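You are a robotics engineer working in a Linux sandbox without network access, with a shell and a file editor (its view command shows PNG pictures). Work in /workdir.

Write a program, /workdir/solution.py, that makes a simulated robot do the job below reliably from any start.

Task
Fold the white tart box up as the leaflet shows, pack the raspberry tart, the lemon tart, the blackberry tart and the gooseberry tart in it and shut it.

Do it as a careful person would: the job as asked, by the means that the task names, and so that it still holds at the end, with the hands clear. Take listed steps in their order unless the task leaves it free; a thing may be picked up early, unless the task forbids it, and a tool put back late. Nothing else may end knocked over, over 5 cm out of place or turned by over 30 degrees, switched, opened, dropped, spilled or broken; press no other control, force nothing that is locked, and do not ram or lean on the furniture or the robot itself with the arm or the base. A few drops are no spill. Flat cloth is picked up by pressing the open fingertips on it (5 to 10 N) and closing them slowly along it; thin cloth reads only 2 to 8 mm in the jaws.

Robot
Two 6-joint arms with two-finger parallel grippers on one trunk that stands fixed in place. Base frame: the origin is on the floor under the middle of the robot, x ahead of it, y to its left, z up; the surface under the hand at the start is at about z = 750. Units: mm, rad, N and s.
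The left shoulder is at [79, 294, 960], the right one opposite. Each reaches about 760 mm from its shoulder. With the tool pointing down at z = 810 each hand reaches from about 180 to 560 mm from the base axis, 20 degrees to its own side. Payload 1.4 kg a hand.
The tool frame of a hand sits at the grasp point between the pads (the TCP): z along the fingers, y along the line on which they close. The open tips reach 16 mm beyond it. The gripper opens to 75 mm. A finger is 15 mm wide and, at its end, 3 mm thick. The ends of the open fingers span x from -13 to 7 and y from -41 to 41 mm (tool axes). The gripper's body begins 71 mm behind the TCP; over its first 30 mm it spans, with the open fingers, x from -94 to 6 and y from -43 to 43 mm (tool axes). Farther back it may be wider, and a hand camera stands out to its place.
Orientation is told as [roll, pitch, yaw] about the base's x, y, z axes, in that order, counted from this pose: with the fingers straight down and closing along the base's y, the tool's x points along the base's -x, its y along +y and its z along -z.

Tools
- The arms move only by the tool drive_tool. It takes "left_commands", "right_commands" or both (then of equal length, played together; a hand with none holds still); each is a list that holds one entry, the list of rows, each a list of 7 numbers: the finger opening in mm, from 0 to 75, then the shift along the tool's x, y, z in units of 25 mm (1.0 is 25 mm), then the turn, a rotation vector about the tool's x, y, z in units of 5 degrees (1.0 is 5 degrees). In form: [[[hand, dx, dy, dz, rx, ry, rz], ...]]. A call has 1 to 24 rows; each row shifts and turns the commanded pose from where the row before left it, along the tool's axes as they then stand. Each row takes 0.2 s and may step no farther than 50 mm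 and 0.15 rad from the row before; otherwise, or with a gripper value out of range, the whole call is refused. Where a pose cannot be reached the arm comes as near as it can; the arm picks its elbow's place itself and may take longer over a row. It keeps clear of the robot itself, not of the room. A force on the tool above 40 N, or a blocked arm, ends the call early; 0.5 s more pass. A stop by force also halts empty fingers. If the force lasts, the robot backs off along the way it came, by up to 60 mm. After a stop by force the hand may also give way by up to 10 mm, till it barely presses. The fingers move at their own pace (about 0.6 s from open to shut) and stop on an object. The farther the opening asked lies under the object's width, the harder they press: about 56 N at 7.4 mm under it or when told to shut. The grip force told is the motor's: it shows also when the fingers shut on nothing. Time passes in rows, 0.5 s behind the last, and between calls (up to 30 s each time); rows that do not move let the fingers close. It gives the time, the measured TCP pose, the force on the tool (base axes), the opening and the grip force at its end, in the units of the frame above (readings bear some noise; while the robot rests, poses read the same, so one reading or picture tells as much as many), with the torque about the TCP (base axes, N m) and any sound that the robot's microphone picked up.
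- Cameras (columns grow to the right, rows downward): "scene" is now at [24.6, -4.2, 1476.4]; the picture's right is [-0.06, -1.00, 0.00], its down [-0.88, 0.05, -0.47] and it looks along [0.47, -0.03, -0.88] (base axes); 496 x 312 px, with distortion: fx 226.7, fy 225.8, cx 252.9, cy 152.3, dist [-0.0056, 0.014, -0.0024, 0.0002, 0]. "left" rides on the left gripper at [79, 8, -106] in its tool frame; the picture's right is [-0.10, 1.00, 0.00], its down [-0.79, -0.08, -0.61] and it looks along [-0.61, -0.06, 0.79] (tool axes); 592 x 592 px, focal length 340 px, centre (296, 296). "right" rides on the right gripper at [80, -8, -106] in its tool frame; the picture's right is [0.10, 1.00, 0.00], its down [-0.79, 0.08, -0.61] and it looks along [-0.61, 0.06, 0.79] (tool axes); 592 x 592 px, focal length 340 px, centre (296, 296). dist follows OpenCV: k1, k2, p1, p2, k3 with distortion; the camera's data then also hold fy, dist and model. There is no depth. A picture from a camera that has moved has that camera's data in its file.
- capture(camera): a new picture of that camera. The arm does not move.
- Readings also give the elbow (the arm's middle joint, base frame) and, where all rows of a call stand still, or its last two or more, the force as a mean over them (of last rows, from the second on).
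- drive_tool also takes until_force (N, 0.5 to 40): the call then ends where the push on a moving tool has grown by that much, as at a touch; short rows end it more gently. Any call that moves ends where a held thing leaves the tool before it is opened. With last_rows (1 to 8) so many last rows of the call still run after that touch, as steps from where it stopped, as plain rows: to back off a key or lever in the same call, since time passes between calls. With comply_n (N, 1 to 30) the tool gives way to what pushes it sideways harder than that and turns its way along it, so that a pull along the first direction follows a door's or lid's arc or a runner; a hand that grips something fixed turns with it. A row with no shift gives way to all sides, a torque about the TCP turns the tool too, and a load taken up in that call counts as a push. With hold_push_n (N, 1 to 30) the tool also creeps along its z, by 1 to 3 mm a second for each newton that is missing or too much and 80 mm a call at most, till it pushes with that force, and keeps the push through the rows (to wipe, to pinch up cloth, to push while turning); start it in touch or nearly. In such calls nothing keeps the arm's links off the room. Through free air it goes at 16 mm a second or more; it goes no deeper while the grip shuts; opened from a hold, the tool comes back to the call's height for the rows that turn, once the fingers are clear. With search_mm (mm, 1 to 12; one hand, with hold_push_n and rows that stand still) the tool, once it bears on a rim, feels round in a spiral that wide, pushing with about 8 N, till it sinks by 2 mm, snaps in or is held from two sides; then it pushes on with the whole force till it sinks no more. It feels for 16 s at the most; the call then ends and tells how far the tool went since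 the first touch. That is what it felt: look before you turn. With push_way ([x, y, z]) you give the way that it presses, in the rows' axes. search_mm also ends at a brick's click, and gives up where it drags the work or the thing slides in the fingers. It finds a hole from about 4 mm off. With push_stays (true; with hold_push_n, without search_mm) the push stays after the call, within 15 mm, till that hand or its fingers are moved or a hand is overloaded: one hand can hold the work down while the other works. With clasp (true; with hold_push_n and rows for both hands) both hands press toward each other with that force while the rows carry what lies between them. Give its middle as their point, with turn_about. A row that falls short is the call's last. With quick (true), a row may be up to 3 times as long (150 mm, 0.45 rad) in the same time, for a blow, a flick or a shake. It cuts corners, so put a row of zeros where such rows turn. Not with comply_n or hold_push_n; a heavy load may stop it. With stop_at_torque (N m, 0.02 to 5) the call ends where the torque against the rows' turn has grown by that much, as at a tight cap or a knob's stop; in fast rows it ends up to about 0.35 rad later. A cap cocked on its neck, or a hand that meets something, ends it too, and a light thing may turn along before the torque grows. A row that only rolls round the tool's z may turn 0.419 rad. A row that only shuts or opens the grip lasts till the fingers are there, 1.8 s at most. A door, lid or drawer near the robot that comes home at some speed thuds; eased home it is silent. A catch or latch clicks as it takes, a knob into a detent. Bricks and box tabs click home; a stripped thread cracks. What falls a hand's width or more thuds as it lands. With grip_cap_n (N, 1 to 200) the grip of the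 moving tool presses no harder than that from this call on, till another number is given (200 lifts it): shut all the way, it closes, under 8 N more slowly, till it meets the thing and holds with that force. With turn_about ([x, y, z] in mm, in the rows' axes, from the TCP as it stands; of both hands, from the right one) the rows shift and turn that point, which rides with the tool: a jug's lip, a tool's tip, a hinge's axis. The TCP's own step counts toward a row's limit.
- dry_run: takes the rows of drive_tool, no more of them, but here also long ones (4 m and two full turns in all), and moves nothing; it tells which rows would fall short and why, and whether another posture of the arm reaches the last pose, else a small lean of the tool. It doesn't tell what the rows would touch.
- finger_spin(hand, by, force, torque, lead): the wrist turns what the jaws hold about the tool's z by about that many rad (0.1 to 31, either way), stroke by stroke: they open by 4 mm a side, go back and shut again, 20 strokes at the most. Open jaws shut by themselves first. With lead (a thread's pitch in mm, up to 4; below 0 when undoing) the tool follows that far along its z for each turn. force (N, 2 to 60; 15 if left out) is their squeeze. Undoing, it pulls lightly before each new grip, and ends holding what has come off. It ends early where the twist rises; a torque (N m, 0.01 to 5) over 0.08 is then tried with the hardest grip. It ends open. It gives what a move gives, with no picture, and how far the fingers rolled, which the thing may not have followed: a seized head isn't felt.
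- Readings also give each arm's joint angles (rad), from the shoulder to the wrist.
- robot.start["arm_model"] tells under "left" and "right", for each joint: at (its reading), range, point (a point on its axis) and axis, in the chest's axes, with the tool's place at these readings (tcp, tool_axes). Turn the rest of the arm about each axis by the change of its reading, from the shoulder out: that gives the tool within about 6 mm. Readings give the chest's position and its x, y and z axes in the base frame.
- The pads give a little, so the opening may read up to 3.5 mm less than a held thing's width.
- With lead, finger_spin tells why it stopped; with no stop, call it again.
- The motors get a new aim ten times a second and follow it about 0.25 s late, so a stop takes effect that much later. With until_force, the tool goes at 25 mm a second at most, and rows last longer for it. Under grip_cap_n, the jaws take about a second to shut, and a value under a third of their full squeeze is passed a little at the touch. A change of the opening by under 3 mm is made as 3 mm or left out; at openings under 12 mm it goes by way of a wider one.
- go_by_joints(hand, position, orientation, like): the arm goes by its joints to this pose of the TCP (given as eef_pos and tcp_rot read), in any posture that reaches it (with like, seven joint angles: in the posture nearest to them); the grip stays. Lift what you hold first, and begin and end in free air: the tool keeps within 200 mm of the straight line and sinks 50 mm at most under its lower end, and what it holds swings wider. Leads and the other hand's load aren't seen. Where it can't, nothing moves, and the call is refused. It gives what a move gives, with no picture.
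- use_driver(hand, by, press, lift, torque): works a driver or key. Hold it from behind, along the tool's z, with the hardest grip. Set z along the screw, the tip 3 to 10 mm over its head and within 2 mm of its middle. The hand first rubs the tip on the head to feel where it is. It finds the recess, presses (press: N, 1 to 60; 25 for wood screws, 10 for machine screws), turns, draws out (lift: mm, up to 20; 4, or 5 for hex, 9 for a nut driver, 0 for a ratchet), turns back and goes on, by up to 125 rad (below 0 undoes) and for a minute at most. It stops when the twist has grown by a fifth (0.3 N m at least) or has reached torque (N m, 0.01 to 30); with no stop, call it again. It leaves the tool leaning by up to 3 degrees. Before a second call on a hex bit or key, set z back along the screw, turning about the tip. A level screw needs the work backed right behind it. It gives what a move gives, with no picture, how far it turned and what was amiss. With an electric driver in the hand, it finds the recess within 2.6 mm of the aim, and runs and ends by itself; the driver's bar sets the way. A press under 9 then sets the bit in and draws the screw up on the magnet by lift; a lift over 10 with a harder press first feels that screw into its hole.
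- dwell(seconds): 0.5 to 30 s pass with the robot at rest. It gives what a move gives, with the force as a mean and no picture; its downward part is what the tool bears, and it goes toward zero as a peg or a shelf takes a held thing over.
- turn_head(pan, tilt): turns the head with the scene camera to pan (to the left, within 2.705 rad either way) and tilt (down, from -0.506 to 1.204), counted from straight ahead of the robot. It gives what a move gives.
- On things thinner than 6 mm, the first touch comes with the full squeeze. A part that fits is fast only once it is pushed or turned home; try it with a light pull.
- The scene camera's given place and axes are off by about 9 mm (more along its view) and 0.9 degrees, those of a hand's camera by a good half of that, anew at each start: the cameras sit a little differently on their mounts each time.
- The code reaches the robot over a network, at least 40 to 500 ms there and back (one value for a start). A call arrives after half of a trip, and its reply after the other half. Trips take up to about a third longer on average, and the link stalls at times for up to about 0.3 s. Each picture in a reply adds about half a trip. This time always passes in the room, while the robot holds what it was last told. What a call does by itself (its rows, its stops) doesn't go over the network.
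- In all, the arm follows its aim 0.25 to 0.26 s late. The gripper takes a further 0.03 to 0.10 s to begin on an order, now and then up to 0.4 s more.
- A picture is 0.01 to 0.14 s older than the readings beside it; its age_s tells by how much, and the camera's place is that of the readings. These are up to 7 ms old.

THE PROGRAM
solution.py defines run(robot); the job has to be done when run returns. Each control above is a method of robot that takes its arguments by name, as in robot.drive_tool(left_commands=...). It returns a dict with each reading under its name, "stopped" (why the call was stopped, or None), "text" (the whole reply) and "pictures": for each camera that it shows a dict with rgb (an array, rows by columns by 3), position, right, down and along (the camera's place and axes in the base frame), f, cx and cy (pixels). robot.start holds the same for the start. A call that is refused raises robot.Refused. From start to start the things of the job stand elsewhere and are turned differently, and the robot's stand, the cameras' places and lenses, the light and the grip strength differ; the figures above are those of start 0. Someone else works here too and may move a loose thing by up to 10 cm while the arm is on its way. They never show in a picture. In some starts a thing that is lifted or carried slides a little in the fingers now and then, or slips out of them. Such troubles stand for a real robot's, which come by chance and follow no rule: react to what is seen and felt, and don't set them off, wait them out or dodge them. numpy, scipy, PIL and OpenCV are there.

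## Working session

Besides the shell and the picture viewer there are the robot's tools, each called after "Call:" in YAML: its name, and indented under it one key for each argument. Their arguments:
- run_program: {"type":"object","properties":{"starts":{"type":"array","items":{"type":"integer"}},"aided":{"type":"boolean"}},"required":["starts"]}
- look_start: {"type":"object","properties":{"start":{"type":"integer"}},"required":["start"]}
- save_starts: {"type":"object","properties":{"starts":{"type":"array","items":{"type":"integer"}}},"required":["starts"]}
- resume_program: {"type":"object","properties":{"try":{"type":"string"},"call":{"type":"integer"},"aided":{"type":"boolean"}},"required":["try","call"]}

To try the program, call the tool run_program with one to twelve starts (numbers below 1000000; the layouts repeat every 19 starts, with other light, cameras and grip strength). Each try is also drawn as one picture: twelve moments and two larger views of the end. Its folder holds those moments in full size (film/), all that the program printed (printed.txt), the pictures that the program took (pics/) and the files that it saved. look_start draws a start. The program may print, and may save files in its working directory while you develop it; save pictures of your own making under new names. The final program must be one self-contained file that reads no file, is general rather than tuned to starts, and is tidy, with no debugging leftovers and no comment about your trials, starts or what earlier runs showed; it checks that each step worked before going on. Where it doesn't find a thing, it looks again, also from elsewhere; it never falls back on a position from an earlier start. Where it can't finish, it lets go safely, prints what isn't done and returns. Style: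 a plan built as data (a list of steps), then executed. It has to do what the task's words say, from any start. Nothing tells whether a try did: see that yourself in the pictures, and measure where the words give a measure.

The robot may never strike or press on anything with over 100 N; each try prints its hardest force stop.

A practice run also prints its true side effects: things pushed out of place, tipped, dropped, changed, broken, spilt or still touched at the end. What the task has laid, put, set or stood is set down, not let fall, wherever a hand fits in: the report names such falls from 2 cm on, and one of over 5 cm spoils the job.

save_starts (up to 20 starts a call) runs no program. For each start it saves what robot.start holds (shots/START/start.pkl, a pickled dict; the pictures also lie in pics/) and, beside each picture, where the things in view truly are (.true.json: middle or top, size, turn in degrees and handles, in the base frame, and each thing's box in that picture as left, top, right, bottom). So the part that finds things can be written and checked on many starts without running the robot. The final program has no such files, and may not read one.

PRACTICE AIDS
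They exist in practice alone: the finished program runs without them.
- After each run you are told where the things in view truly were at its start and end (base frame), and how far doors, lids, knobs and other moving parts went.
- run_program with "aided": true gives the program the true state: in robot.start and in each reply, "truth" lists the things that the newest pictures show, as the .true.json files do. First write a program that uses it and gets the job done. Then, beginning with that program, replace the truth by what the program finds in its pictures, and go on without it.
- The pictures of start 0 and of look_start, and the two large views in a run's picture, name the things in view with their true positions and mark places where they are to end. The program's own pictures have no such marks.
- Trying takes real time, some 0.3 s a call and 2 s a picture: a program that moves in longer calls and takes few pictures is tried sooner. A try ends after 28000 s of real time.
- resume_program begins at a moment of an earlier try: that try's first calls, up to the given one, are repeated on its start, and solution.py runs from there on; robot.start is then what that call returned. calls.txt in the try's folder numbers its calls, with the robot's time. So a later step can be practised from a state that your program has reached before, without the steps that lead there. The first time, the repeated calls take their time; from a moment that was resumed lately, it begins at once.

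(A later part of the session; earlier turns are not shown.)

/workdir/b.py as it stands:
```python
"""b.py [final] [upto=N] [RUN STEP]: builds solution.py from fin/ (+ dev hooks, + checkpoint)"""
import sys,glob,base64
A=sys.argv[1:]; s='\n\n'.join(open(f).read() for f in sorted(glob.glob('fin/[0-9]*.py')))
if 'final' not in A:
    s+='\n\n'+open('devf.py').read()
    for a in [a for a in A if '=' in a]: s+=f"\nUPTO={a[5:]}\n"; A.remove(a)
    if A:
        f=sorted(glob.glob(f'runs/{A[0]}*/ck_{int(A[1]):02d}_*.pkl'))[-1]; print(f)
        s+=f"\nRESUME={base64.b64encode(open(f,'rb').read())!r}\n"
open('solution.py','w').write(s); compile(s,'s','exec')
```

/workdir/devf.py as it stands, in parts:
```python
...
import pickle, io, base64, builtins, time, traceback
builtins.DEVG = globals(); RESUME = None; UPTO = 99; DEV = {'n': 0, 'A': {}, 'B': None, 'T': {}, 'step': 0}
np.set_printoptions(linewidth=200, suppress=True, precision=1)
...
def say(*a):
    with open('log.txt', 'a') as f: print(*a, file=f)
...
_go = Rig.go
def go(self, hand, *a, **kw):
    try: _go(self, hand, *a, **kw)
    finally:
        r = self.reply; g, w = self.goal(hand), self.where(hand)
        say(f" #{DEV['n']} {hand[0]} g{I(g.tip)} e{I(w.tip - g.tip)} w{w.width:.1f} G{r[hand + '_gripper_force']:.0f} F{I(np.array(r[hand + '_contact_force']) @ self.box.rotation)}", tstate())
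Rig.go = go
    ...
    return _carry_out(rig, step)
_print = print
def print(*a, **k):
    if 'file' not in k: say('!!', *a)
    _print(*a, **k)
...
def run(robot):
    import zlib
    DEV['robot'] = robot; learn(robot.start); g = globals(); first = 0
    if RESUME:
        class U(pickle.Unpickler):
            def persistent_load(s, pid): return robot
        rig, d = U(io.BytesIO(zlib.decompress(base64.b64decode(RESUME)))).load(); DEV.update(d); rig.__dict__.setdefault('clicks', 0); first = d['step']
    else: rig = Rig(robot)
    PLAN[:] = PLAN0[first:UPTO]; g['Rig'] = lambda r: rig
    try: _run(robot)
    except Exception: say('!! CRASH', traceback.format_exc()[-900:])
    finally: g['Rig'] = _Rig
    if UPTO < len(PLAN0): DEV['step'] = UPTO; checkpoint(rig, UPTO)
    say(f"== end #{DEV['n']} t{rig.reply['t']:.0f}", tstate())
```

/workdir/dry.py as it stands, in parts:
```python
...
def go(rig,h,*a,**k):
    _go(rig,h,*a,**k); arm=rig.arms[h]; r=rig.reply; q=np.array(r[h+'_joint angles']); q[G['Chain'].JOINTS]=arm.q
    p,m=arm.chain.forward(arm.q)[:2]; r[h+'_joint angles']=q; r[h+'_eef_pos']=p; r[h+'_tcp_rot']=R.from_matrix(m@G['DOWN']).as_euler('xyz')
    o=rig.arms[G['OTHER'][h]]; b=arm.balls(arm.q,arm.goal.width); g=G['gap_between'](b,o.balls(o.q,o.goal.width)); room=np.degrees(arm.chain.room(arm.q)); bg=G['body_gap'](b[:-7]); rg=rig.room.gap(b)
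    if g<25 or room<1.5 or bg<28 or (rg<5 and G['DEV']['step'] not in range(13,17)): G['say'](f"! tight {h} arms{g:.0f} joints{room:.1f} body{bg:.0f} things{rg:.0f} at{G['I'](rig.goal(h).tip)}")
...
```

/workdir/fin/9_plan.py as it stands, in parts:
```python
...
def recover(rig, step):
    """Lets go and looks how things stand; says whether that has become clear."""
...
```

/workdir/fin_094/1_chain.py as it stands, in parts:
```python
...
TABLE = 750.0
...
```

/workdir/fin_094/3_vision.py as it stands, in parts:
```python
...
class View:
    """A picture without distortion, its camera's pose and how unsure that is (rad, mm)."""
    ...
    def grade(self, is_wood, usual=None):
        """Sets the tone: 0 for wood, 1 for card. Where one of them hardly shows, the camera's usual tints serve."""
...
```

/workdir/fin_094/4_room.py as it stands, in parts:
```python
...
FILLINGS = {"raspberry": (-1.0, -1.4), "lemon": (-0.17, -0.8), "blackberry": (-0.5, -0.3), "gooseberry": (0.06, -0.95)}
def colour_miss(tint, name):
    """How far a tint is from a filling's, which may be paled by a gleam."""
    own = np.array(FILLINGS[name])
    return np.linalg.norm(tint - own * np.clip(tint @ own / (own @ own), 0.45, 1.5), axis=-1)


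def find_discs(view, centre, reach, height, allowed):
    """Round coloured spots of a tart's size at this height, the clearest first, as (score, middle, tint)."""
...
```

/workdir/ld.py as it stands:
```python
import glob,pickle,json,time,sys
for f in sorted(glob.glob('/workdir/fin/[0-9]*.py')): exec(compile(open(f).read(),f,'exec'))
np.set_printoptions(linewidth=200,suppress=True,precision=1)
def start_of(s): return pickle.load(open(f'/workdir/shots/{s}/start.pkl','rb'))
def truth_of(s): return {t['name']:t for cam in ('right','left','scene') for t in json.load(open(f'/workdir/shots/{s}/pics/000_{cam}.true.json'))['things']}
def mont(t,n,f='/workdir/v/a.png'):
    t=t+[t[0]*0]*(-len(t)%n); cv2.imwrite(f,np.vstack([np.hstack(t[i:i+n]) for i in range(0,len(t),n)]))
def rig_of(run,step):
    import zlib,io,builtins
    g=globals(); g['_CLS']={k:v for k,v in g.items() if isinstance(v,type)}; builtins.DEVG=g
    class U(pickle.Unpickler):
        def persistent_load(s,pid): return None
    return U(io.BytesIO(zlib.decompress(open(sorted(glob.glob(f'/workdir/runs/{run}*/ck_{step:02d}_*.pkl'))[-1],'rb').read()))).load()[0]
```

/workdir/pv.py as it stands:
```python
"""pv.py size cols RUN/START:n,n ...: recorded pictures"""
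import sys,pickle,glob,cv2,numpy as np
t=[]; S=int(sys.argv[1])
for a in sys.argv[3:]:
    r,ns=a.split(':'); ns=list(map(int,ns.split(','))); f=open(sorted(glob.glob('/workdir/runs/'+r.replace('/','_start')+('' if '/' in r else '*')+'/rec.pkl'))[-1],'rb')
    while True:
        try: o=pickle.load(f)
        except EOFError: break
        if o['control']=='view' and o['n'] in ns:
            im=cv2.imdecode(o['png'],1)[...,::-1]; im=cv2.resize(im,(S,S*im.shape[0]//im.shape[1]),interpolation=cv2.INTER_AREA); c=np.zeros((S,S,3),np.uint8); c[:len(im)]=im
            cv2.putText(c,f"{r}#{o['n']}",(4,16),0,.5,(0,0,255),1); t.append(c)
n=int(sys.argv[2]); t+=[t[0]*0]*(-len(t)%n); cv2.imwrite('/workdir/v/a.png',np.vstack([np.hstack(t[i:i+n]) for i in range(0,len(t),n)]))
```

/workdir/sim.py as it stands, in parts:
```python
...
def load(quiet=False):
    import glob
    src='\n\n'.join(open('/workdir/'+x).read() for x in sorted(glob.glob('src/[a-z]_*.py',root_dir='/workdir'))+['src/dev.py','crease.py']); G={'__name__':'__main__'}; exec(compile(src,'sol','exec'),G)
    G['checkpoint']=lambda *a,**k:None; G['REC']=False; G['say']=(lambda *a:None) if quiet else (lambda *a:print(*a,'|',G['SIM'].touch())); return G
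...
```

View /workdir/v/a.png

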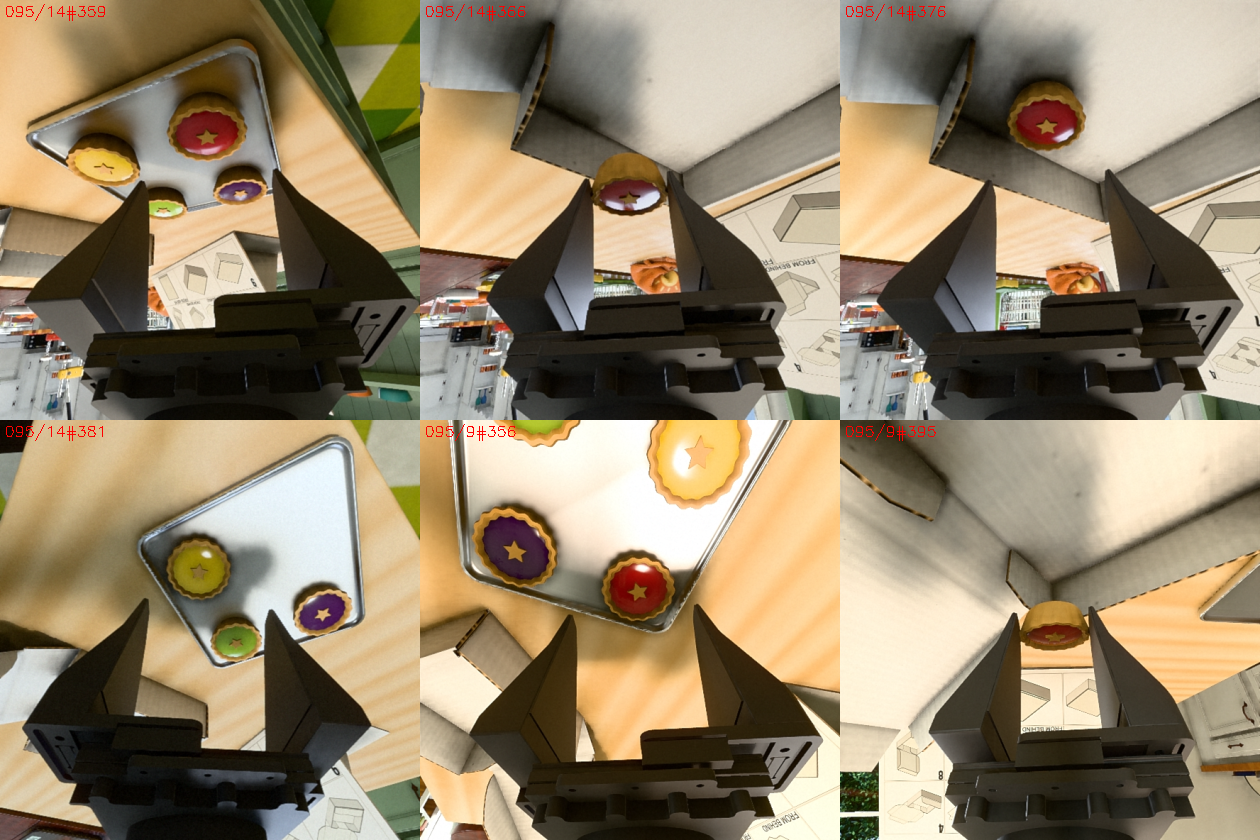

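```bash
cd /workdir; cat ev.py | head -30; cat >> ld.py <<'E'
def recs(run):
    f=open(sorted(glob.glob('/workdir/runs/'+run.replace('/','_start')+('' if '/' in run else '*')+'/rec.pkl'))[-1],'rb')
    while True:
        try: yield pickle.load(f)
        except EOFError: break
def view_of(o):
    rgb=cv2.imdecode(o['png'],1); e,a=o['pose']
    v=View(dict(f=o['focal'],cx=o['centre'][0],cy=o['centre'][1],rgb=rgb,position=e,right=a[:,0],down=a[:,1],along=a[:,2]))
    un=lambda b:np.unpackbits(b)[:rgb.shape[0]*rgb.shape[1]].reshape(rgb.shape[:2])>0
    v.hidden=un(o['hidden']); v.backed=un(o['backed']); v.back=lambda f:None; v.grade(None,o['usual']); del v.back
    return v
E
cat > tt.py <<'E'
exec(open('ld.py').read())
np.set_printoptions(precision=2)
for run,ns in (('095/14',(355,357,376,381,389)),('095/9',(342,354,403)),('095/3',(346,364))):
  for o in recs(run):
    if o['control']=='view' and o['n'] in ns:
        v=view_of(o); T={k:np.array(t['centre']) for k,t in o['T'].items() if k in FILLINGS}
        D=find_discs(v,np.array([420,100.]),300,TABLE+21,lambda p:True); print(run,o['n'],o['camera'],'white',v.white,'wood',v.wood-v.white)
        for s,m,t in D:
            k=min(T,key=lambda k:np.linalg.norm(T[k]-m)); e=(m-T[k])[:2]
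            if np.linalg.norm(e)<45: print('   ',k[:5],e.round(),f'{s:.2f}',t,'->',min(FILLINGS,key=lambda n:colour_miss(t,n))[:5],f'{colour_miss(t,k):.2f}')
E
python3 tt.py
```

```text
"""ev.py RUN..: replays all recorded locate calls; prints the bad ones"""
exec(open('/workdir/ov.py').read().split("if sys.argv[0]")[0])
INV={v:k for k,v in MINE.items()}; n=bad=fail=0; t0=time.time(); E=[]; P=[]
for run in [d.split('/')[-1] for a in sys.argv[1:] for d in sorted(glob.glob(f'/workdir/runs/{a}*'))]:
    for r,args in cases(run):
        if not args or not r['B'] or r['step']<2: continue
        box,shape=truth(r); known={MINE[k] for k in r['A']}
        wrong=[k for k in known if k not in args[2] and abs(r['angles'][k]-shape[k])>15]
        if wrong: continue
        n+=1
        try: v,f=refit(r,args)
        except Trouble: fail+=1; print(run,r['n'],r['camera'],'fail',args[0],list(args[2])); continue
        e=f.box.values-box.values; a={INV[k]:(round(f.shape[k]),round(shape[k])) for k in args[2] if k in known}; E+=[x-y for x,y in a.values()]; P.append(e)
        if np.hypot(*e[:2])>10 or abs(e[2])>3 or any(abs(x-y)>9 for x,y in a.values()): bad+=1; print(run,r['n'],r['camera'],args[0],e.round(),a,'share %.2f len %.0f'%(f.share,f.length))
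print(n,'cases',bad,'bad',fail,'failed; median angle err %.1f'%np.median(np.abs(E)),'place rms',np.sqrt(np.mean(np.square(P),0)),'%.1fs each'%((time.time()-t0)/n))
095/14 355 scene white [-0.03 -0.11] wood [-0.11 -0.3 ]
    raspb [ 6. -7.] 0.56 [-0.9  -1.04] -> raspb 0.12
    goose [ 4. -8.] 0.50 [ 0.06 -0.73] -> goose 0.01
    lemon [ 5. -9.] 0.43 [-0.08 -0.47] -> lemon 0.02
    black [  6. -12.] 0.35 [-0.43 -0.19] -> black 0.06
095/14 357 left white [-0.02 -0.08] wood [-0.14 -0.34]
    raspb [ 9. -1.] 0.52 [-1.28 -1.37] -> raspb 0.25
    goose [-5. 13.] 0.47 [-0.09 -1.1 ] -> lemon 0.16
    lemon [8. 3.] 0.45 [-0.18 -0.99] -> lemon 0.03
    black [-9.  6.] 0.40 [-0.46 -0.73] -> raspb 0.39
095/14 376 left white [-0.04 -0.11] wood [-0.13 -0.32]
    raspb [-1.  1.] 0.51 [-1.14 -1.22] -> raspb 0.22
095/14 381 right white [0.02 0.  ] wood [-0.16 -0.43]
    lemon [11. -6.] 0.60 [-0.15 -1.87] -> goose 0.68
    black [ 8. -9.] 0.51 [-0.57 -0.03] -> black 0.27
    goose [ 4. -5.] 0.49 [ 0.11 -0.88] -> goose 0.06
095/14 389 right white [0.02 0.  ] wood [-0.15 -0.43]
    lemon [11. -6.] 0.59 [-0.14 -1.86] -> goose 0.67
    black [ 8. -9.] 0.52 [-0.58 -0.03] -> black 0.27
    goose [ 7. -5.] 0.49 [ 0.13 -0.9 ] -> goose 0.08
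095/9 342 scene white [-0.09 -0.25] wood [-0.13 -0.31]
    goose [-2. 13.] 0.50 [ 0.08 -0.98] -> goose 0.02
    raspb [-1. 18.] 0.49 [-1.2  -1.59] -> raspb 0.05
    lemon [-4. 16.] 0.45 [-0.14 -0.6 ] -> lemon 0.01
    black [-2. 15.] 0.32 [-0.48 -0.2 ] -> black 0.08
095/9 354 left white [-0.08 -0.23] wood [-0.15 -0.42]
    raspb [-4. 21.] 0.46 [-1.26 -1.59] -> raspb 0.10
    black [ 1. 21.] 0.44 [-0.47 -0.08] -> black 0.18
    lemon [-4. 13.] 0.26 [-0.11 -0.38] -> lemon 0.03
095/9 403 left white [-0.06 -0.19] wood [-0.16 -0.38]
    raspb [ 7. 17.] 0.51 [-1.08 -1.68] -> raspb 0.10
095/3 346 left white [-0.1 -0.2] wood [-0.12 -0.25]
    raspb [ 5. -7.] 0.61 [-1.66 -1.67] -> raspb 0.38
    lemon [ 8. -3.] 0.47 [-0.19 -1.55] -> goose 0.36
    goose [ 5. -2.] 0.45 [ 0.08 -0.83] -> goose 0.03
    black [ 4. -3.] 0.33 [-0.29 -0.17] -> black 0.00
095/3 364 left white [-0.1 -0.2] wood [-0.12 -0.25]
    lemon [ 2. -3.] 0.58 [-0.17 -1.08] -> lemon 0.05
    raspb [ 2. -1.] 0.46 [-0.74 -1.04] -> raspb 0.01
    goose [-1. 10.] 0.40 [-0.08 -0.95] -> lemon 0.14
    black [-14.  12.] 0.29 [-0.34 -1.06] -> lemon 0.73
```

```bash
cd /workdir; ./N 095/3 269 289 | sed -E 's/ (FBe|FFe|NBe|NFe)-?[0-9]+//g' | tail -22 | cut -c1-110; ./N 095/0 197 262 | sed -E 's/ (NBe|NFe)-?[0-9]+//g' | cut -c1-130
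```

```text
= #271 hand r25 share0.87 len288 moved[3,3,0] err[-1,-3,-1] cam[0,0,0]
#272 r g[-86,0,28] e[-1,-2,-2] w56 G0 F[0,-2,1]
#273 r g[-86,0,28] e[-1,1,-3] w2 G51 F[2,0,0] B[375,-89,-6]
#274 r g[-16,-110,28] e[-3,-1,-2] w2 G52 F[0,1,-2] B[426,-165,21]
#275 r g[-86,0,28] e[1,1,-2] w2 G51 F[-5,0,1] B[432,-161,21]
#276 r g[-84,0,83] e[2,0,-3] w40 G0 F[-1,0,-3] B[431,-161,21]
= #277 hand r40 share0.93 len308 moved[4,2,0] err[-2,-7,-1] cam[0,0,1]
* choose right comfort25 cost1 near wing al5 lean-24 f1
#279 r g[-150,-230,92] e[-1,1,-1] w72 G0 F[1,3,2] LID-2
= #280 hand r25 share1.00 len588 moved[-2,-3,2] err[-4,-10,1] cam[0,0,1]
#281 r g[-99,-212,80] e[-2,2,-2] w72 G0 F[-1,-4,-3]
#282 r g[-99,-212,80] e[0,0,-2] w2 G52 F[0,-1,0] BW33
#283 r g[-76,-202,94] e[9,1,-1] w2 G51 F[-5,2,2] B[458,-146,18]z768 BW29 FL43 LID9 NW99
#284 dwell B[456,-147,18]z760 FL41 LID4 NW101
#285 r g[-91,-203,93] e[-6,1,-5] w2 G51 F[3,-4,-1] B[424,-155,22] BW32 FL45 NW60
#286 r g[-91,-203,93] e[-2,0,-3] w2 G51 F[2,-2,-2] B[427,-155,22]z754 BW33 NW58
#287 r g[-116,-199,142] e[1,-2,-1] w30 G0 F[1,0,-4] B[427,-155,22]
#288 r g[-85,-133,204] e[2,0,-2] w74 G0 F[-5,2,-2]
= #289 hand r45 share0.97 len1468 moved[-2,7,0] err[-2,-8,-1] cam[0,0,0] NW=60/58 FL=57/45
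== 10 fold the near wing in #289 t792
* best_place [425,-163,21]->[455,-225,-66] hint(440, -200, -58) worth[19] space44
* choose right comfort70 cost0 near side al0 lean0 f-1
= #197 hand r45 share0.97 len1452 moved[4,-5,1] err[-5,-5,-1] cam[0,0,-2] FW=42/42
== 6 lock the inner wall #197 t517 B[403,-161,18] FBe89 FFe81 FS85 FW42 NS88
* best_place [398,-166,17]->[395,-160,-2] hint(380, -185, -10) worth[20,20] space13
* choose right comfort52 cost0 far side al0 lean0 f1
#198 r g[88,0,83] e[1,0,1] w55 G0 F[-8,0,0]
= #199 hand r25 share0.99 len424 moved[-2,-2,0] err[-7,-7,-1] cam[0,0,2]
#200 r g[88,0,28] e[-1,2,0] w55 G0 F[0,0,2]
#201 r g[86,0,28] e[1,3,0] w2 G56 F[-5,-1,0] B[404,-161,18] FFe86 FS90 FW41
#202 r g[83,-20,28] e[1,3,0] w2 G56 F[-4,0,0] B[402,-151,0] FFe87
#203 r g[87,0,28] e[2,3,0] w2 G56 F[-7,-4,0] B[405,-151,-1] FFe86 FS89
#204 r g[89,0,83] e[1,2,-3] w39 G0 F[4,2,-2] B[404,-151,-1] FFe85
= #205 hand r40 share1.00 len540 moved[2,1,0] err[-7,-8,-1] cam[0,0,0]
* beside right comfort89 cost5 z[0,50,-87] x[-100,0,0] at[0,-45,3] gap66
#206 r g[0,-45,78] e[0,-1,-3] w0 G43 F[6,0,-1]
#207 r g[0,-45,18] e[-1,2,1] w0 G43 F[0,0,2]
#208 r g[0,-45,3] e[-2,1,3] w0 G43 F[-4,-1,27] FBe76 FFe88 FS92
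#209 l g[0,194,100] e[-4,4,-1] w0 G40 F[0,0,2] B[405,-151,-1]
#210 l g[0,159,40] e[1,1,-1] w0 G40 F[-3,1,2] B[406,-151,-1]
#213 l g[0,102,49] e[-3,6,-4] w0 G39 F[-1,1,6] B[405,-155,1] FBe77 FFe90 FW26 IW9 NS89 WT112
#214 dwell FW24 WT113
#215 l g[0,147,89] e[0,1,0] w0 G39 F[3,-4,-2] FW45 IW2 NS87 WT66
#216 l g[0,139,62] e[0,2,-2] w29 G0 F[0,1,3]
#218 l g[0,96,19] e[3,-14,11] w25 G10 F[-5,-4,18] FFe96 FW91 IW104 NS92 WT39
#219 dwell B[406,-155,1] FBe76 FFe90 FW89 IW102 WT71
#220 l g[0,88,18] e[3,-1,3] w13 G9 F[-6,8,1] B[407,-153,1] FW90 IW103
#221 l g[0,88,18] e[3,0,4] w8 G56 F[-4,6,5] FBe75 IW113 NS91 WT67
#222 dwell B[407,-153,0]
#223 l g[0,88,18] e[3,0,3] w9 G24 F[4,-2,6] B[407,-154,1] IW112 WT68
#224 l g[0,88,18] e[3,0,3] w9 G17 F[-5,8,3]
#225 l g[0,88,18] e[3,0,3] w9 G12 F[-5,8,2]
#226 l g[0,88,18] e[3,0,3] w9 G7 F[-5,7,2] IW111 WT69
#227 l g[0,88,18] e[3,1,3] w9 G7 F[-5,7,3]
#228 l g[0,88,18] e[4,-1,3] w16 G2 F[0,1,0] FW89 IW97 NS90 WT74
#229 l g[0,88,18] e[4,-1,3] w59 G0 F[3,-5,0] FW86 IW71 WT72
#230 l g[0,88,73] e[3,-1,-1] w59 G0 F[1,0,-3] FFe89 FW52 IW60 NS89 WT60
#231 l g[0,88,63] e[2,0,0] w3 G0 F[-2,4,1]
#232 l g[0,88,51] e[3,2,2] w3 G0 F[-6,6,4] B[408,-154,1] FW53 IW63 NS90 WT58
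#233 l g[0,88,98] e[3,2,0] w60 G0 F[-1,3,-2] FW51 NS89
#234 r g[0,-45,83] e[2,3,0] w0 G43 F[0,1,-3] FFe87 FS90
!! lock the inner wall: the tabs have not both clicked
#235 l g[-184,554,180] e[1,-1,2] w74 G0 F[3,1,1]
#236 r g[-159,-246,180] e[2,-2,-2] w74 G0 F[3,-1,1]
= #237 scene r140 share0.93 len1492 moved[5,2,1] err[-7,-3,-1] cam[0,0,0] FBe=90/75 FW=55/51 WT=62/58 IW=99/63
#239 l g[-108,82,156] e[0,2,-1] w74 G0 F[-2,6,-2]
= #240 hand r20 share0.92 len948 moved[3,-2,0] err[-4,-5,-2] cam[0,0,-3] FBe=90/75 FW=51/51 WT=63/58 IW=99/63
* best_place [404,-159,-1]->[404,-159,-1] hint(380, -185, -10) worth[20,20] space13
#242 l g[-180,557,180] e[0,0,0] w74 G0 F[4,2,2]
* beside right comfort85 cost5 z[0,50,-87] x[-100,0,0] at[0,-45,3] gap65
#243 r g[0,-45,78] e[-2,-4,0] w0 G40 F[-5,0,1]
#244 r g[0,-45,18] e[-1,0,0] w0 G40 F[-1,0,2]
#245 r g[0,-45,3] e[-2,2,3] w0 G39 F[-6,-1,27] FBe77 FFe89 FS92
#246 l g[0,169,107] e[-3,3,1] w29 G0 F[-3,1,1] B[409,-154,1]
#247 l g[0,139,62] e[1,3,-1] w29 G0 F[0,1,3]
#249 l g[0,96,19] e[-4,16,0] w43 G50 F[-5,4,3] B[412,-153,0] FBe76 FW38 IW81 NS90 WT45
#250 dwell B[412,-152,0]
#251 l g[0,88,18] e[-4,18,2] w43 G49 F[-5,11,3] B[413,-152,0] FBe77 FW47 IW76 NS88 WT43
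#252 l g[0,88,18] e[-4,18,2] w43 G50 F[-6,10,2] B[413,-153,0]
#253 dwell B[413,-153,1]
#254 l g[0,88,18] e[-4,17,2] w43 G23 F[-7,9,4] B[414,-153,1]
#255 l g[0,88,18] e[-4,17,2] w43 G18 F[-7,9,2] FW46 IW75 WT45
#256 l g[0,88,18] e[-3,17,2] w43 G12 F[-7,9,2] FW47 IW74
#257 l g[0,88,18] e[-3,16,2] w44 G7 F[-3,6,4] IW72 WT46
#258 l g[0,88,18] e[-3,17,2] w44 G7 F[1,0,4] B[415,-153,1]
#259 l g[0,88,18] e[-3,17,2] w43 G52 F[0,1,4] FW46 IW76 WT43
#260 l g[0,88,18] e[0,9,2] w60 G1 F[-2,4,3] IW66 WT54
#261 l g[0,88,73] e[4,2,-2] w60 G0 F[2,-2,-2] FW52 IW63 NS87
#262 l g[0,88,63] e[3,3,-1] w4 G0 F[-3,4,1]
```

```bash
cd /workdir; for s in "3 214 240" "9 222 249" "14 227 254"; do set -- $s; ./N 095/$1 $2 $3 | sed -E 's/ (NBe|NFe|NS|FS)-?[0-9]+//g' | grep -vE "G(2[0-9]|1[0-9]|[5-9]) .*\]$|^\*.*choose" | tail -17| cut -c1-100; echo; done
```

```text
#223 l g[0,102,49] e[2,1,-1] w0 G36 F[2,1,5] FFe85 FW30 IW9 WT112
#224 dwell FFe84 FW25 IW8 WT114
#225 l g[0,147,89] e[-1,1,-2] w0 G35 F[4,-2,-2] FW43 IW2 WT67
#226 l g[0,139,62] e[-2,0,0] w29 G0 F[0,0,2]
#228 l g[0,96,19] e[-3,-9,1] w26 G4 F[-5,-3,4] B[385,-175,-9] FFe90 FW89 IW64 WT95
#229 dwell
#230 l g[0,88,18] e[-4,-4,2] w16 G28 F[-2,4,6] B[385,-174,-9] FFe92 FW91 IW92 WT75
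#231 l g[0,88,18] e[-4,0,2] w9 G51 F[-7,10,4] FFe90 FW90 IW111 WT69
#232 dwell
#233 l g[0,88,18] e[-4,0,2] w9 G27 F[2,-1,7] IW110 WT70
#235 l g[0,88,18] e[-4,1,2] w9 G11 F[2,-3,6] IW108 WT73
#236 l g[0,88,18] e[-4,0,2] w9 G6 F[-4,3,4] IW105 WT75
#237 l g[0,88,18] e[-4,1,2] w9 G7 F[-3,3,3] IW104 WT76
!#238 heard: click, click
#238 l g[0,88,18] e[-3,1,2] w15 G0 F[2,0,1] IW98 WT81
#239 l g[0,88,18] e[-3,1,2] w60 G0 F[1,-1,0]
#240 l g[0,88,73] e[0,-1,-1] w60 G0 F[0,-1,-2]

#232 l g[0,139,62] e[0,2,-2] w30 G0 F[0,1,2] B[373,-193,-12]
#234 l g[0,96,19] e[2,-7,2] w26 G4 F[-1,-6,6] B[373,-191,-12] FFe90 FW89 IW62 WT97
#235 dwell
#236 l g[0,88,18] e[0,-1,3] w15 G26 F[-4,9,5] B[374,-190,-12] FW90 IW95 WT74
#237 l g[0,88,18] e[0,2,4] w8 G52 F[3,1,6] IW112 WT68
#238 dwell
#239 l g[0,88,18] e[1,2,3] w9 G28 F[-5,8,5] IW111 WT69
#241 l g[0,88,18] e[1,2,3] w9 G11 F[1,1,5] IW110 WT70
#242 l g[0,88,18] e[1,2,3] w9 G7 F[1,-1,5] IW105 WT76
#243 l g[0,88,18] e[1,2,3] w9 G7 F[2,0,4] IW104
#244 l g[0,88,18] e[0,2,2] w15 G0 F[-1,1,2] IW100 WT79
#245 l g[0,88,18] e[-1,3,-1] w60 G0 F[-4,4,0]
#246 l g[0,88,73] e[2,0,-4] w60 G0 F[3,0,-3] IW99 WT80
#247 l g[0,88,63] e[0,0,0] w4 G0 F[1,-1,2]
!#248 heard: click, click
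#248 l g[0,88,51] e[2,3,3] w4 G0 F[2,-3,9] IW98 WT81
#249 l g[0,88,98] e[1,1,-3] w60 G0 F[5,-6,0]

#237 l g[0,139,62] e[-1,2,-1] w30 G0 F[0,0,2]
#239 l g[0,96,19] e[1,-5,0] w27 G3 F[-6,-2,4] B[378,-177,-9] FFe90 FW89 IW61 WT98
#240 dwell
#241 l g[0,88,18] e[-1,2,1] w14 G22 F[-1,4,6] B[378,-176,-9] FFe92 FW91 IW97 WT73
#242 l g[0,88,18] e[-1,4,1] w9 G53 F[-8,10,6] B[379,-176,-9] FBe87 FFe90 FW90 IW112 WT68
#243 dwell IW111 WT69
#245 l g[0,88,18] e[-1,4,1] w9 G17 F[3,-1,6] IW110 WT70
#246 l g[0,88,18] e[-1,5,1] w9 G12 F[5,-2,6] IW108 WT72
#247 l g[0,88,18] e[-1,4,1] w9 G7 F[-6,7,4] IW107 WT73
#248 l g[0,88,18] e[-1,4,1] w9 G7 F[2,-1,4] IW106 WT74
#249 l g[0,88,18] e[0,4,0] w16 G0 F[0,-1,2] IW101 WT78
#250 l g[0,88,18] e[-1,5,-2] w60 G0 F[-4,5,0] IW100
#251 l g[0,88,73] e[2,2,-4] w60 G0 F[1,0,-2] WT79
#252 l g[0,88,63] e[2,3,-2] w4 G0 F[-6,5,-1]
!#253 heard: click, click
#253 l g[0,88,51] e[1,4,0] w4 G1 F[-7,8,3] IW98 WT82
#254 l g[0,88,98] e[3,1,-3] w59 G0 F[0,0,-2]
```

```bash
cd /workdir; python3 - <<'E'
import re
s=open('b.py').read()
s=s.replace('''s+=f"\\nUPTO={a[5:]}\\n"''','''s+="\\n"+a.upper()+"\\n"''').replace("glob.glob(f'runs/{A[0]}*/ck_","glob.glob('runs/'+A[0].replace('/','_start')+('' if '/' in A[0] else '*')+f'/ck_")
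open('b.py','w').write(s)
s=open('devf.py').read()
s=s.replace("RESUME = None;","RESUME = None; SPLIT = 0; TRIES = 9;")
s=s.replace('''def go(self, hand, *a, **kw):
''','''def go(self, hand, *a, **kw):
    if SPLIT and len(a) > 1 and kw.get('speed', 99) <= SPLIT:
        for p in a[:-1]: go(self, hand, p, **{**kw, 'rest': 0})
        a = a[-1:]
''')
s=s.replace("_print = print","_recover = recover\ndef recover(rig, step):\n    DEV['f'] = DEV.get('f', 0) + 1\n    if DEV['f'] >= TRIES: raise KeyError('enough')\n    return _recover(rig, step)\n_print = print")
s=s.replace("    except Exception: say(","    except KeyError as e: say('!! CRASH', '' if 'enough' in str(e) else traceback.format_exc()[-900:])\n    except Exception: say(")
open('devf.py','w').write(s)
s=open('ld.py').read().replace("f'/workdir/runs/{run}*/ck_{step:02d}_*.pkl'","'/workdir/runs/'+run.replace('/','_start')+('' if '/' in run else '*')+f'/ck_{step:02d}_*.pkl'"); open('ld.py','w').write(s)
s=open('dry.py').read().replace("f'/workdir/runs/{run}*/ck_{step:02d}_*.pkl'","'/workdir/runs/'+run.replace('/','_start')+('' if '/' in run else '*')+f'/ck_{step:02d}_*.pkl'"); open('dry.py','w').write(s)
E
python3 b.py upto=7 split=4 tries=1 095/0 6
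```

```text
runs/095_start0/ck_06_197.pkl
```

Call:
resume_program:
  try: "095_start0"
  call: 197
  aided: true

```text
start 0: the program ran to its end; ended at 628 s after 56 calls; force stops 0; side effects: none; picture: runs/096_start0/film.png
truly, at the start (base frame, mm): white tart box middle [444.0, -156.0, 751.0], turned 166.0 degrees; raspberry tart middle [341.0, 183.0, 763.0], turned -32.0 degrees; white tart box inside top [444.0, -158.0, 753.0], turned 166.0 degrees; lemon tart middle [415.0, 138.0, 763.0], turned -32.0 degrees; blackberry tart middle [386.0, 256.0, 763.0], turned -32.0 degrees; gooseberry tart middle [460.0, 211.0, 763.0], turned -32.0 degrees; white tart box right side middle [336.0, -129.0, 751.0], turned to 0.0 degrees (shut 90.0, open 0.0); small baking sheet middle [401.0, 197.0, 755.0], turned -32.0 degrees; white tart box right front ear middle [365.0, -16.0, 751.0], turned to -0.0 degrees (shut 90.0, open 0.0); white tart box right back ear middle [309.0, -242.0, 751.0], turned to 0.0 degrees (shut 90.0, open 0.0); white tart box front wall middle [472.0, -44.0, 751.0], turned to -0.0 degrees (shut 90.0, open 0.0); white tart box wall top middle [479.0, -17.0, 751.0], turned to -0.0 degrees (shut 90.0, open 0.0); white tart box inner wall middle [486.0, 10.0, 751.0], turned to 0.0 degrees (shut 90.0, open 0.0); white tart box back wall middle [416.0, -269.0, 751.0], turned to -0.0 degrees (shut 90.0, open 0.0); white tart box left side middle [552.0, -183.0, 751.0], turned to 0.0 degrees (shut 90.0, open 0.0); white tart box left front ear middle [580.0, -69.0, 751.0], turned to -0.0 degrees (shut 90.0, open 0.0)
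truly, at the end (base frame, mm): white tart box middle [409.0, -153.0, 751.0], turned -179.0 degrees; raspberry tart middle [341.0, 183.0, 763.0], turned -32.0 degrees; white tart box inside top [409.0, -155.0, 753.0], turned -179.0 degrees; lemon tart middle [415.0, 138.0, 763.0], turned -32.0 degrees; blackberry tart middle [386.0, 256.0, 763.0], turned -32.0 degrees; gooseberry tart middle [460.0, 211.0, 763.0], turned -32.0 degrees; white tart box right lid wing middle [311.0, -386.0, 752.0], turned to 0.0 degrees (shut 90.0, open 0.0); white tart box right back ear middle [351.0, -244.0, 776.0], turned to 87.9 degrees (shut 90.0, open 0.0); white tart box lid middle [412.0, -381.0, 752.0], turned to -0.2 degrees (shut 90.0, open 0.0); white tart box lid flap middle [414.0, -487.0, 752.0], turned to 0.0 degrees (shut 90.0, open 0.0); white tart box back wall middle [410.0, -270.0, 752.0], turned to 0.1 degrees (shut 90.0, open 0.0); white tart box right side middle [322.0, -155.0, 776.0], turned to 89.1 degrees (shut 90.0, open 0.0); white tart box left back ear middle [469.0, -248.0, 775.0], turned to 75.3 degrees (shut 90.0, open 0.0); small baking sheet middle [401.0, 197.0, 755.0], turned -32.0 degrees; white tart box left lid wing middle [513.0, -382.0, 752.0], turned to 0.5 degrees (shut 90.0, open 0.0); white tart box right front ear middle [350.0, -66.0, 776.0], turned to 89.6 degrees (shut 90.0, open 0.0)
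truly, parts that move: white tart box right side turns from 90 (shut) to 0 (open) degrees: 0 at the start, 0 to 148.1 on the way, 89.1 at the end; white tart box right front ear turns from 90 (shut) to 0 (open) degrees: -0 at the start, -27.8 to 139 on the way, 89.6 at the end; white tart box right back ear turns from 90 (shut) to 0 (open) degrees: 0 at the start, -27.9 to 149 on the way, 87.9 at the end; white tart box front wall turns from 90 (shut) to 0 (open) degrees: -0 at the start, -1 to 90.6 on the way, 89.5 at the end; white tart box wall top turns from 90 (shut) to 0 (open) degrees: -0 at the start, -0.1 to 114.7 on the way, 81.1 at the end; white tart box inner wall turns from 90 (shut) to 0 (open) degrees: 0 at the start, 0 to 112 on the way, 97.9 at the end; white tart box back wall turns from 90 (shut) to 0 (open) degrees: -0 at the start, -2.1 to 1.9 on the way, 0.1 at the end; white tart box left side turns from 90 (shut) to 0 (open) degrees: 0 at the start, 0 to 151.1 on the way, 91.6 at the end
The box is folded, packed and shut.
```

```bash
cd /workdir; ./N 096 206 250 | sed -E 's/ (NBe|NS|FS)-?[0-9]+//g' | cut -c1-100
```

```text
#206 r g[0,-45,78] e[0,0,-2] w0 G43 F[6,0,-1] B[404,-151,-1] FBe89 FFe85 FW41 NFe84
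#207 r g[0,-45,18] e[-2,1,0] w0 G42 F[-1,-1,2]
#208 r g[0,-45,3] e[-2,0,3] w0 G43 F[-9,0,28] FBe76 FFe88
#209 l g[0,194,100] e[-3,2,0] w0 G40 F[0,0,2] B[405,-151,-1]
#210 l g[0,159,40] e[1,1,-1] w0 G40 F[-2,2,3] B[406,-151,-1]
#211 l g[0,145,61] e[1,-1,2] w0 G39 F[4,0,-2] B[407,-151,-1] FBe75 FFe89 FW50
#212 l g[0,123,79] e[1,-1,1] w0 G40 F[1,2,-4] B[407,-151,-1]z755 BW2 FW68 NFe87 WT2
#213 l g[0,89,87] e[2,0,2] w0 G40 F[-4,4,0] B[407,-151,-1]z754 FFe90 FW90 IW3 NFe90 WT4
#214 l g[0,71,81] e[-1,3,-1] w0 G39 F[-5,7,5] B[405,-154,1] FBe77 FW91 IW12 NFe91 WT23
#215 l g[0,63,68] e[0,0,1] w0 G40 F[-4,5,6] NFe93 WT50
#216 l g[0,69,60] e[2,-6,6] w0 G39 F[-2,2,7] FW90 WT59
#217 l g[0,81,57] e[2,-2,2] w0 G40 F[4,-4,4] FW68 IW11 NFe87 WT90
#218 l g[0,94,54] e[1,-1,1] w0 G39 F[3,-4,6] B[406,-154,1] FW51 IW10 WT102
#219 l g[0,102,49] e[-2,6,-5] w0 G40 F[1,0,4] FW23 IW9 NFe83 WT114
#220 dwell B[406,-155,2] FW20 NFe82 WT115
#221 l g[0,147,89] e[-1,0,-1] w0 G40 F[5,-3,-2] FW42 IW2 NFe83 WT67
#222 l g[0,139,62] e[-2,2,-3] w29 G0 F[-4,2,2] B[407,-155,2]
#223 l g[0,108,62] e[1,3,0] w39 G0 F[-4,5,1] FW56 NFe85 WT74
#224 l g[0,89,49] e[2,1,0] w54 G0 F[-3,5,2] FW69 IW3 NFe88 WT91
#225 l g[0,83,37] e[2,3,2] w61 G0 F[-5,9,13] FW74 IW13 NFe93 WT94
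#226 l g[0,86,27] e[2,-2,7] w61 G1 F[-3,5,15] FW80 IW30 NFe99 WT84
#227 l g[0,89,21] e[1,-7,12] w49 G2 F[-5,3,25] FW82 IW55 WT66
#228 l g[0,93,20] e[3,-14,12] w35 G3 F[-3,-3,18] FW88 IW86 WT46
#229 l g[0,96,19] e[3,-16,10] w28 G11 F[-4,-3,14] FW91 IW106 NFe97 WT35
#230 dwell FW89 IW102 NFe90 WT71
#231 l g[0,88,18] e[3,0,2] w12 G10 F[-7,7,0] B[408,-153,1] FBe76 FW90 IW106 WT70
#232 l g[0,88,18] e[2,0,2] w8 G56 F[3,-1,5] IW112 WT68
#233 dwell
#234 l g[0,88,18] e[2,0,2] w8 G24 F[-4,7,3]
#235 l g[0,88,18] e[2,0,2] w9 G17 F[-1,2,4]
#236 l g[0,88,18] e[2,0,2] w9 G13 F[-5,6,2] IW111 WT69
#237 l g[0,88,18] e[3,0,2] w9 G7 F[4,-4,4] IW108 WT72
#238 l g[0,88,18] e[3,0,2] w9 G7 F[2,-3,2] WT73
#239 l g[0,88,18] e[3,0,3] w15 G0 F[0,1,0] B[409,-153,1] IW101 WT78
#240 l g[0,88,18] e[3,0,3] w60 G0 F[0,-1,0] IW100 WT79
#241 l g[0,88,73] e[2,-1,-1] w60 G0 F[1,0,-3] IW99 WT80
#242 l g[0,88,63] e[2,0,1] w5 G0 F[0,1,2]
!#243 heard: click, click
#243 l g[0,88,51] e[1,0,2] w5 G1 F[-1,0,7] IW98
#244 l g[0,88,51] e[3,0,3] w5 G0 F[-1,0,21]
#245 l g[0,88,51] e[3,1,3] w5 G1 F[-1,-3,21]
#246 l g[0,88,51] e[3,0,2] w5 G1 F[-6,5,20]
#247 l g[0,88,51] e[2,2,2] w5 G0 F[-2,-3,22]
#248 l g[0,88,51] e[3,0,3] w5 G0 F[-3,3,23]
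#249 l g[0,88,51] e[3,2,2] w5 G1 F[1,-4,9] FBe75
#250 l g[0,88,98] e[3,2,-2] w60 G0 F[1,-1,-2] WT81
```

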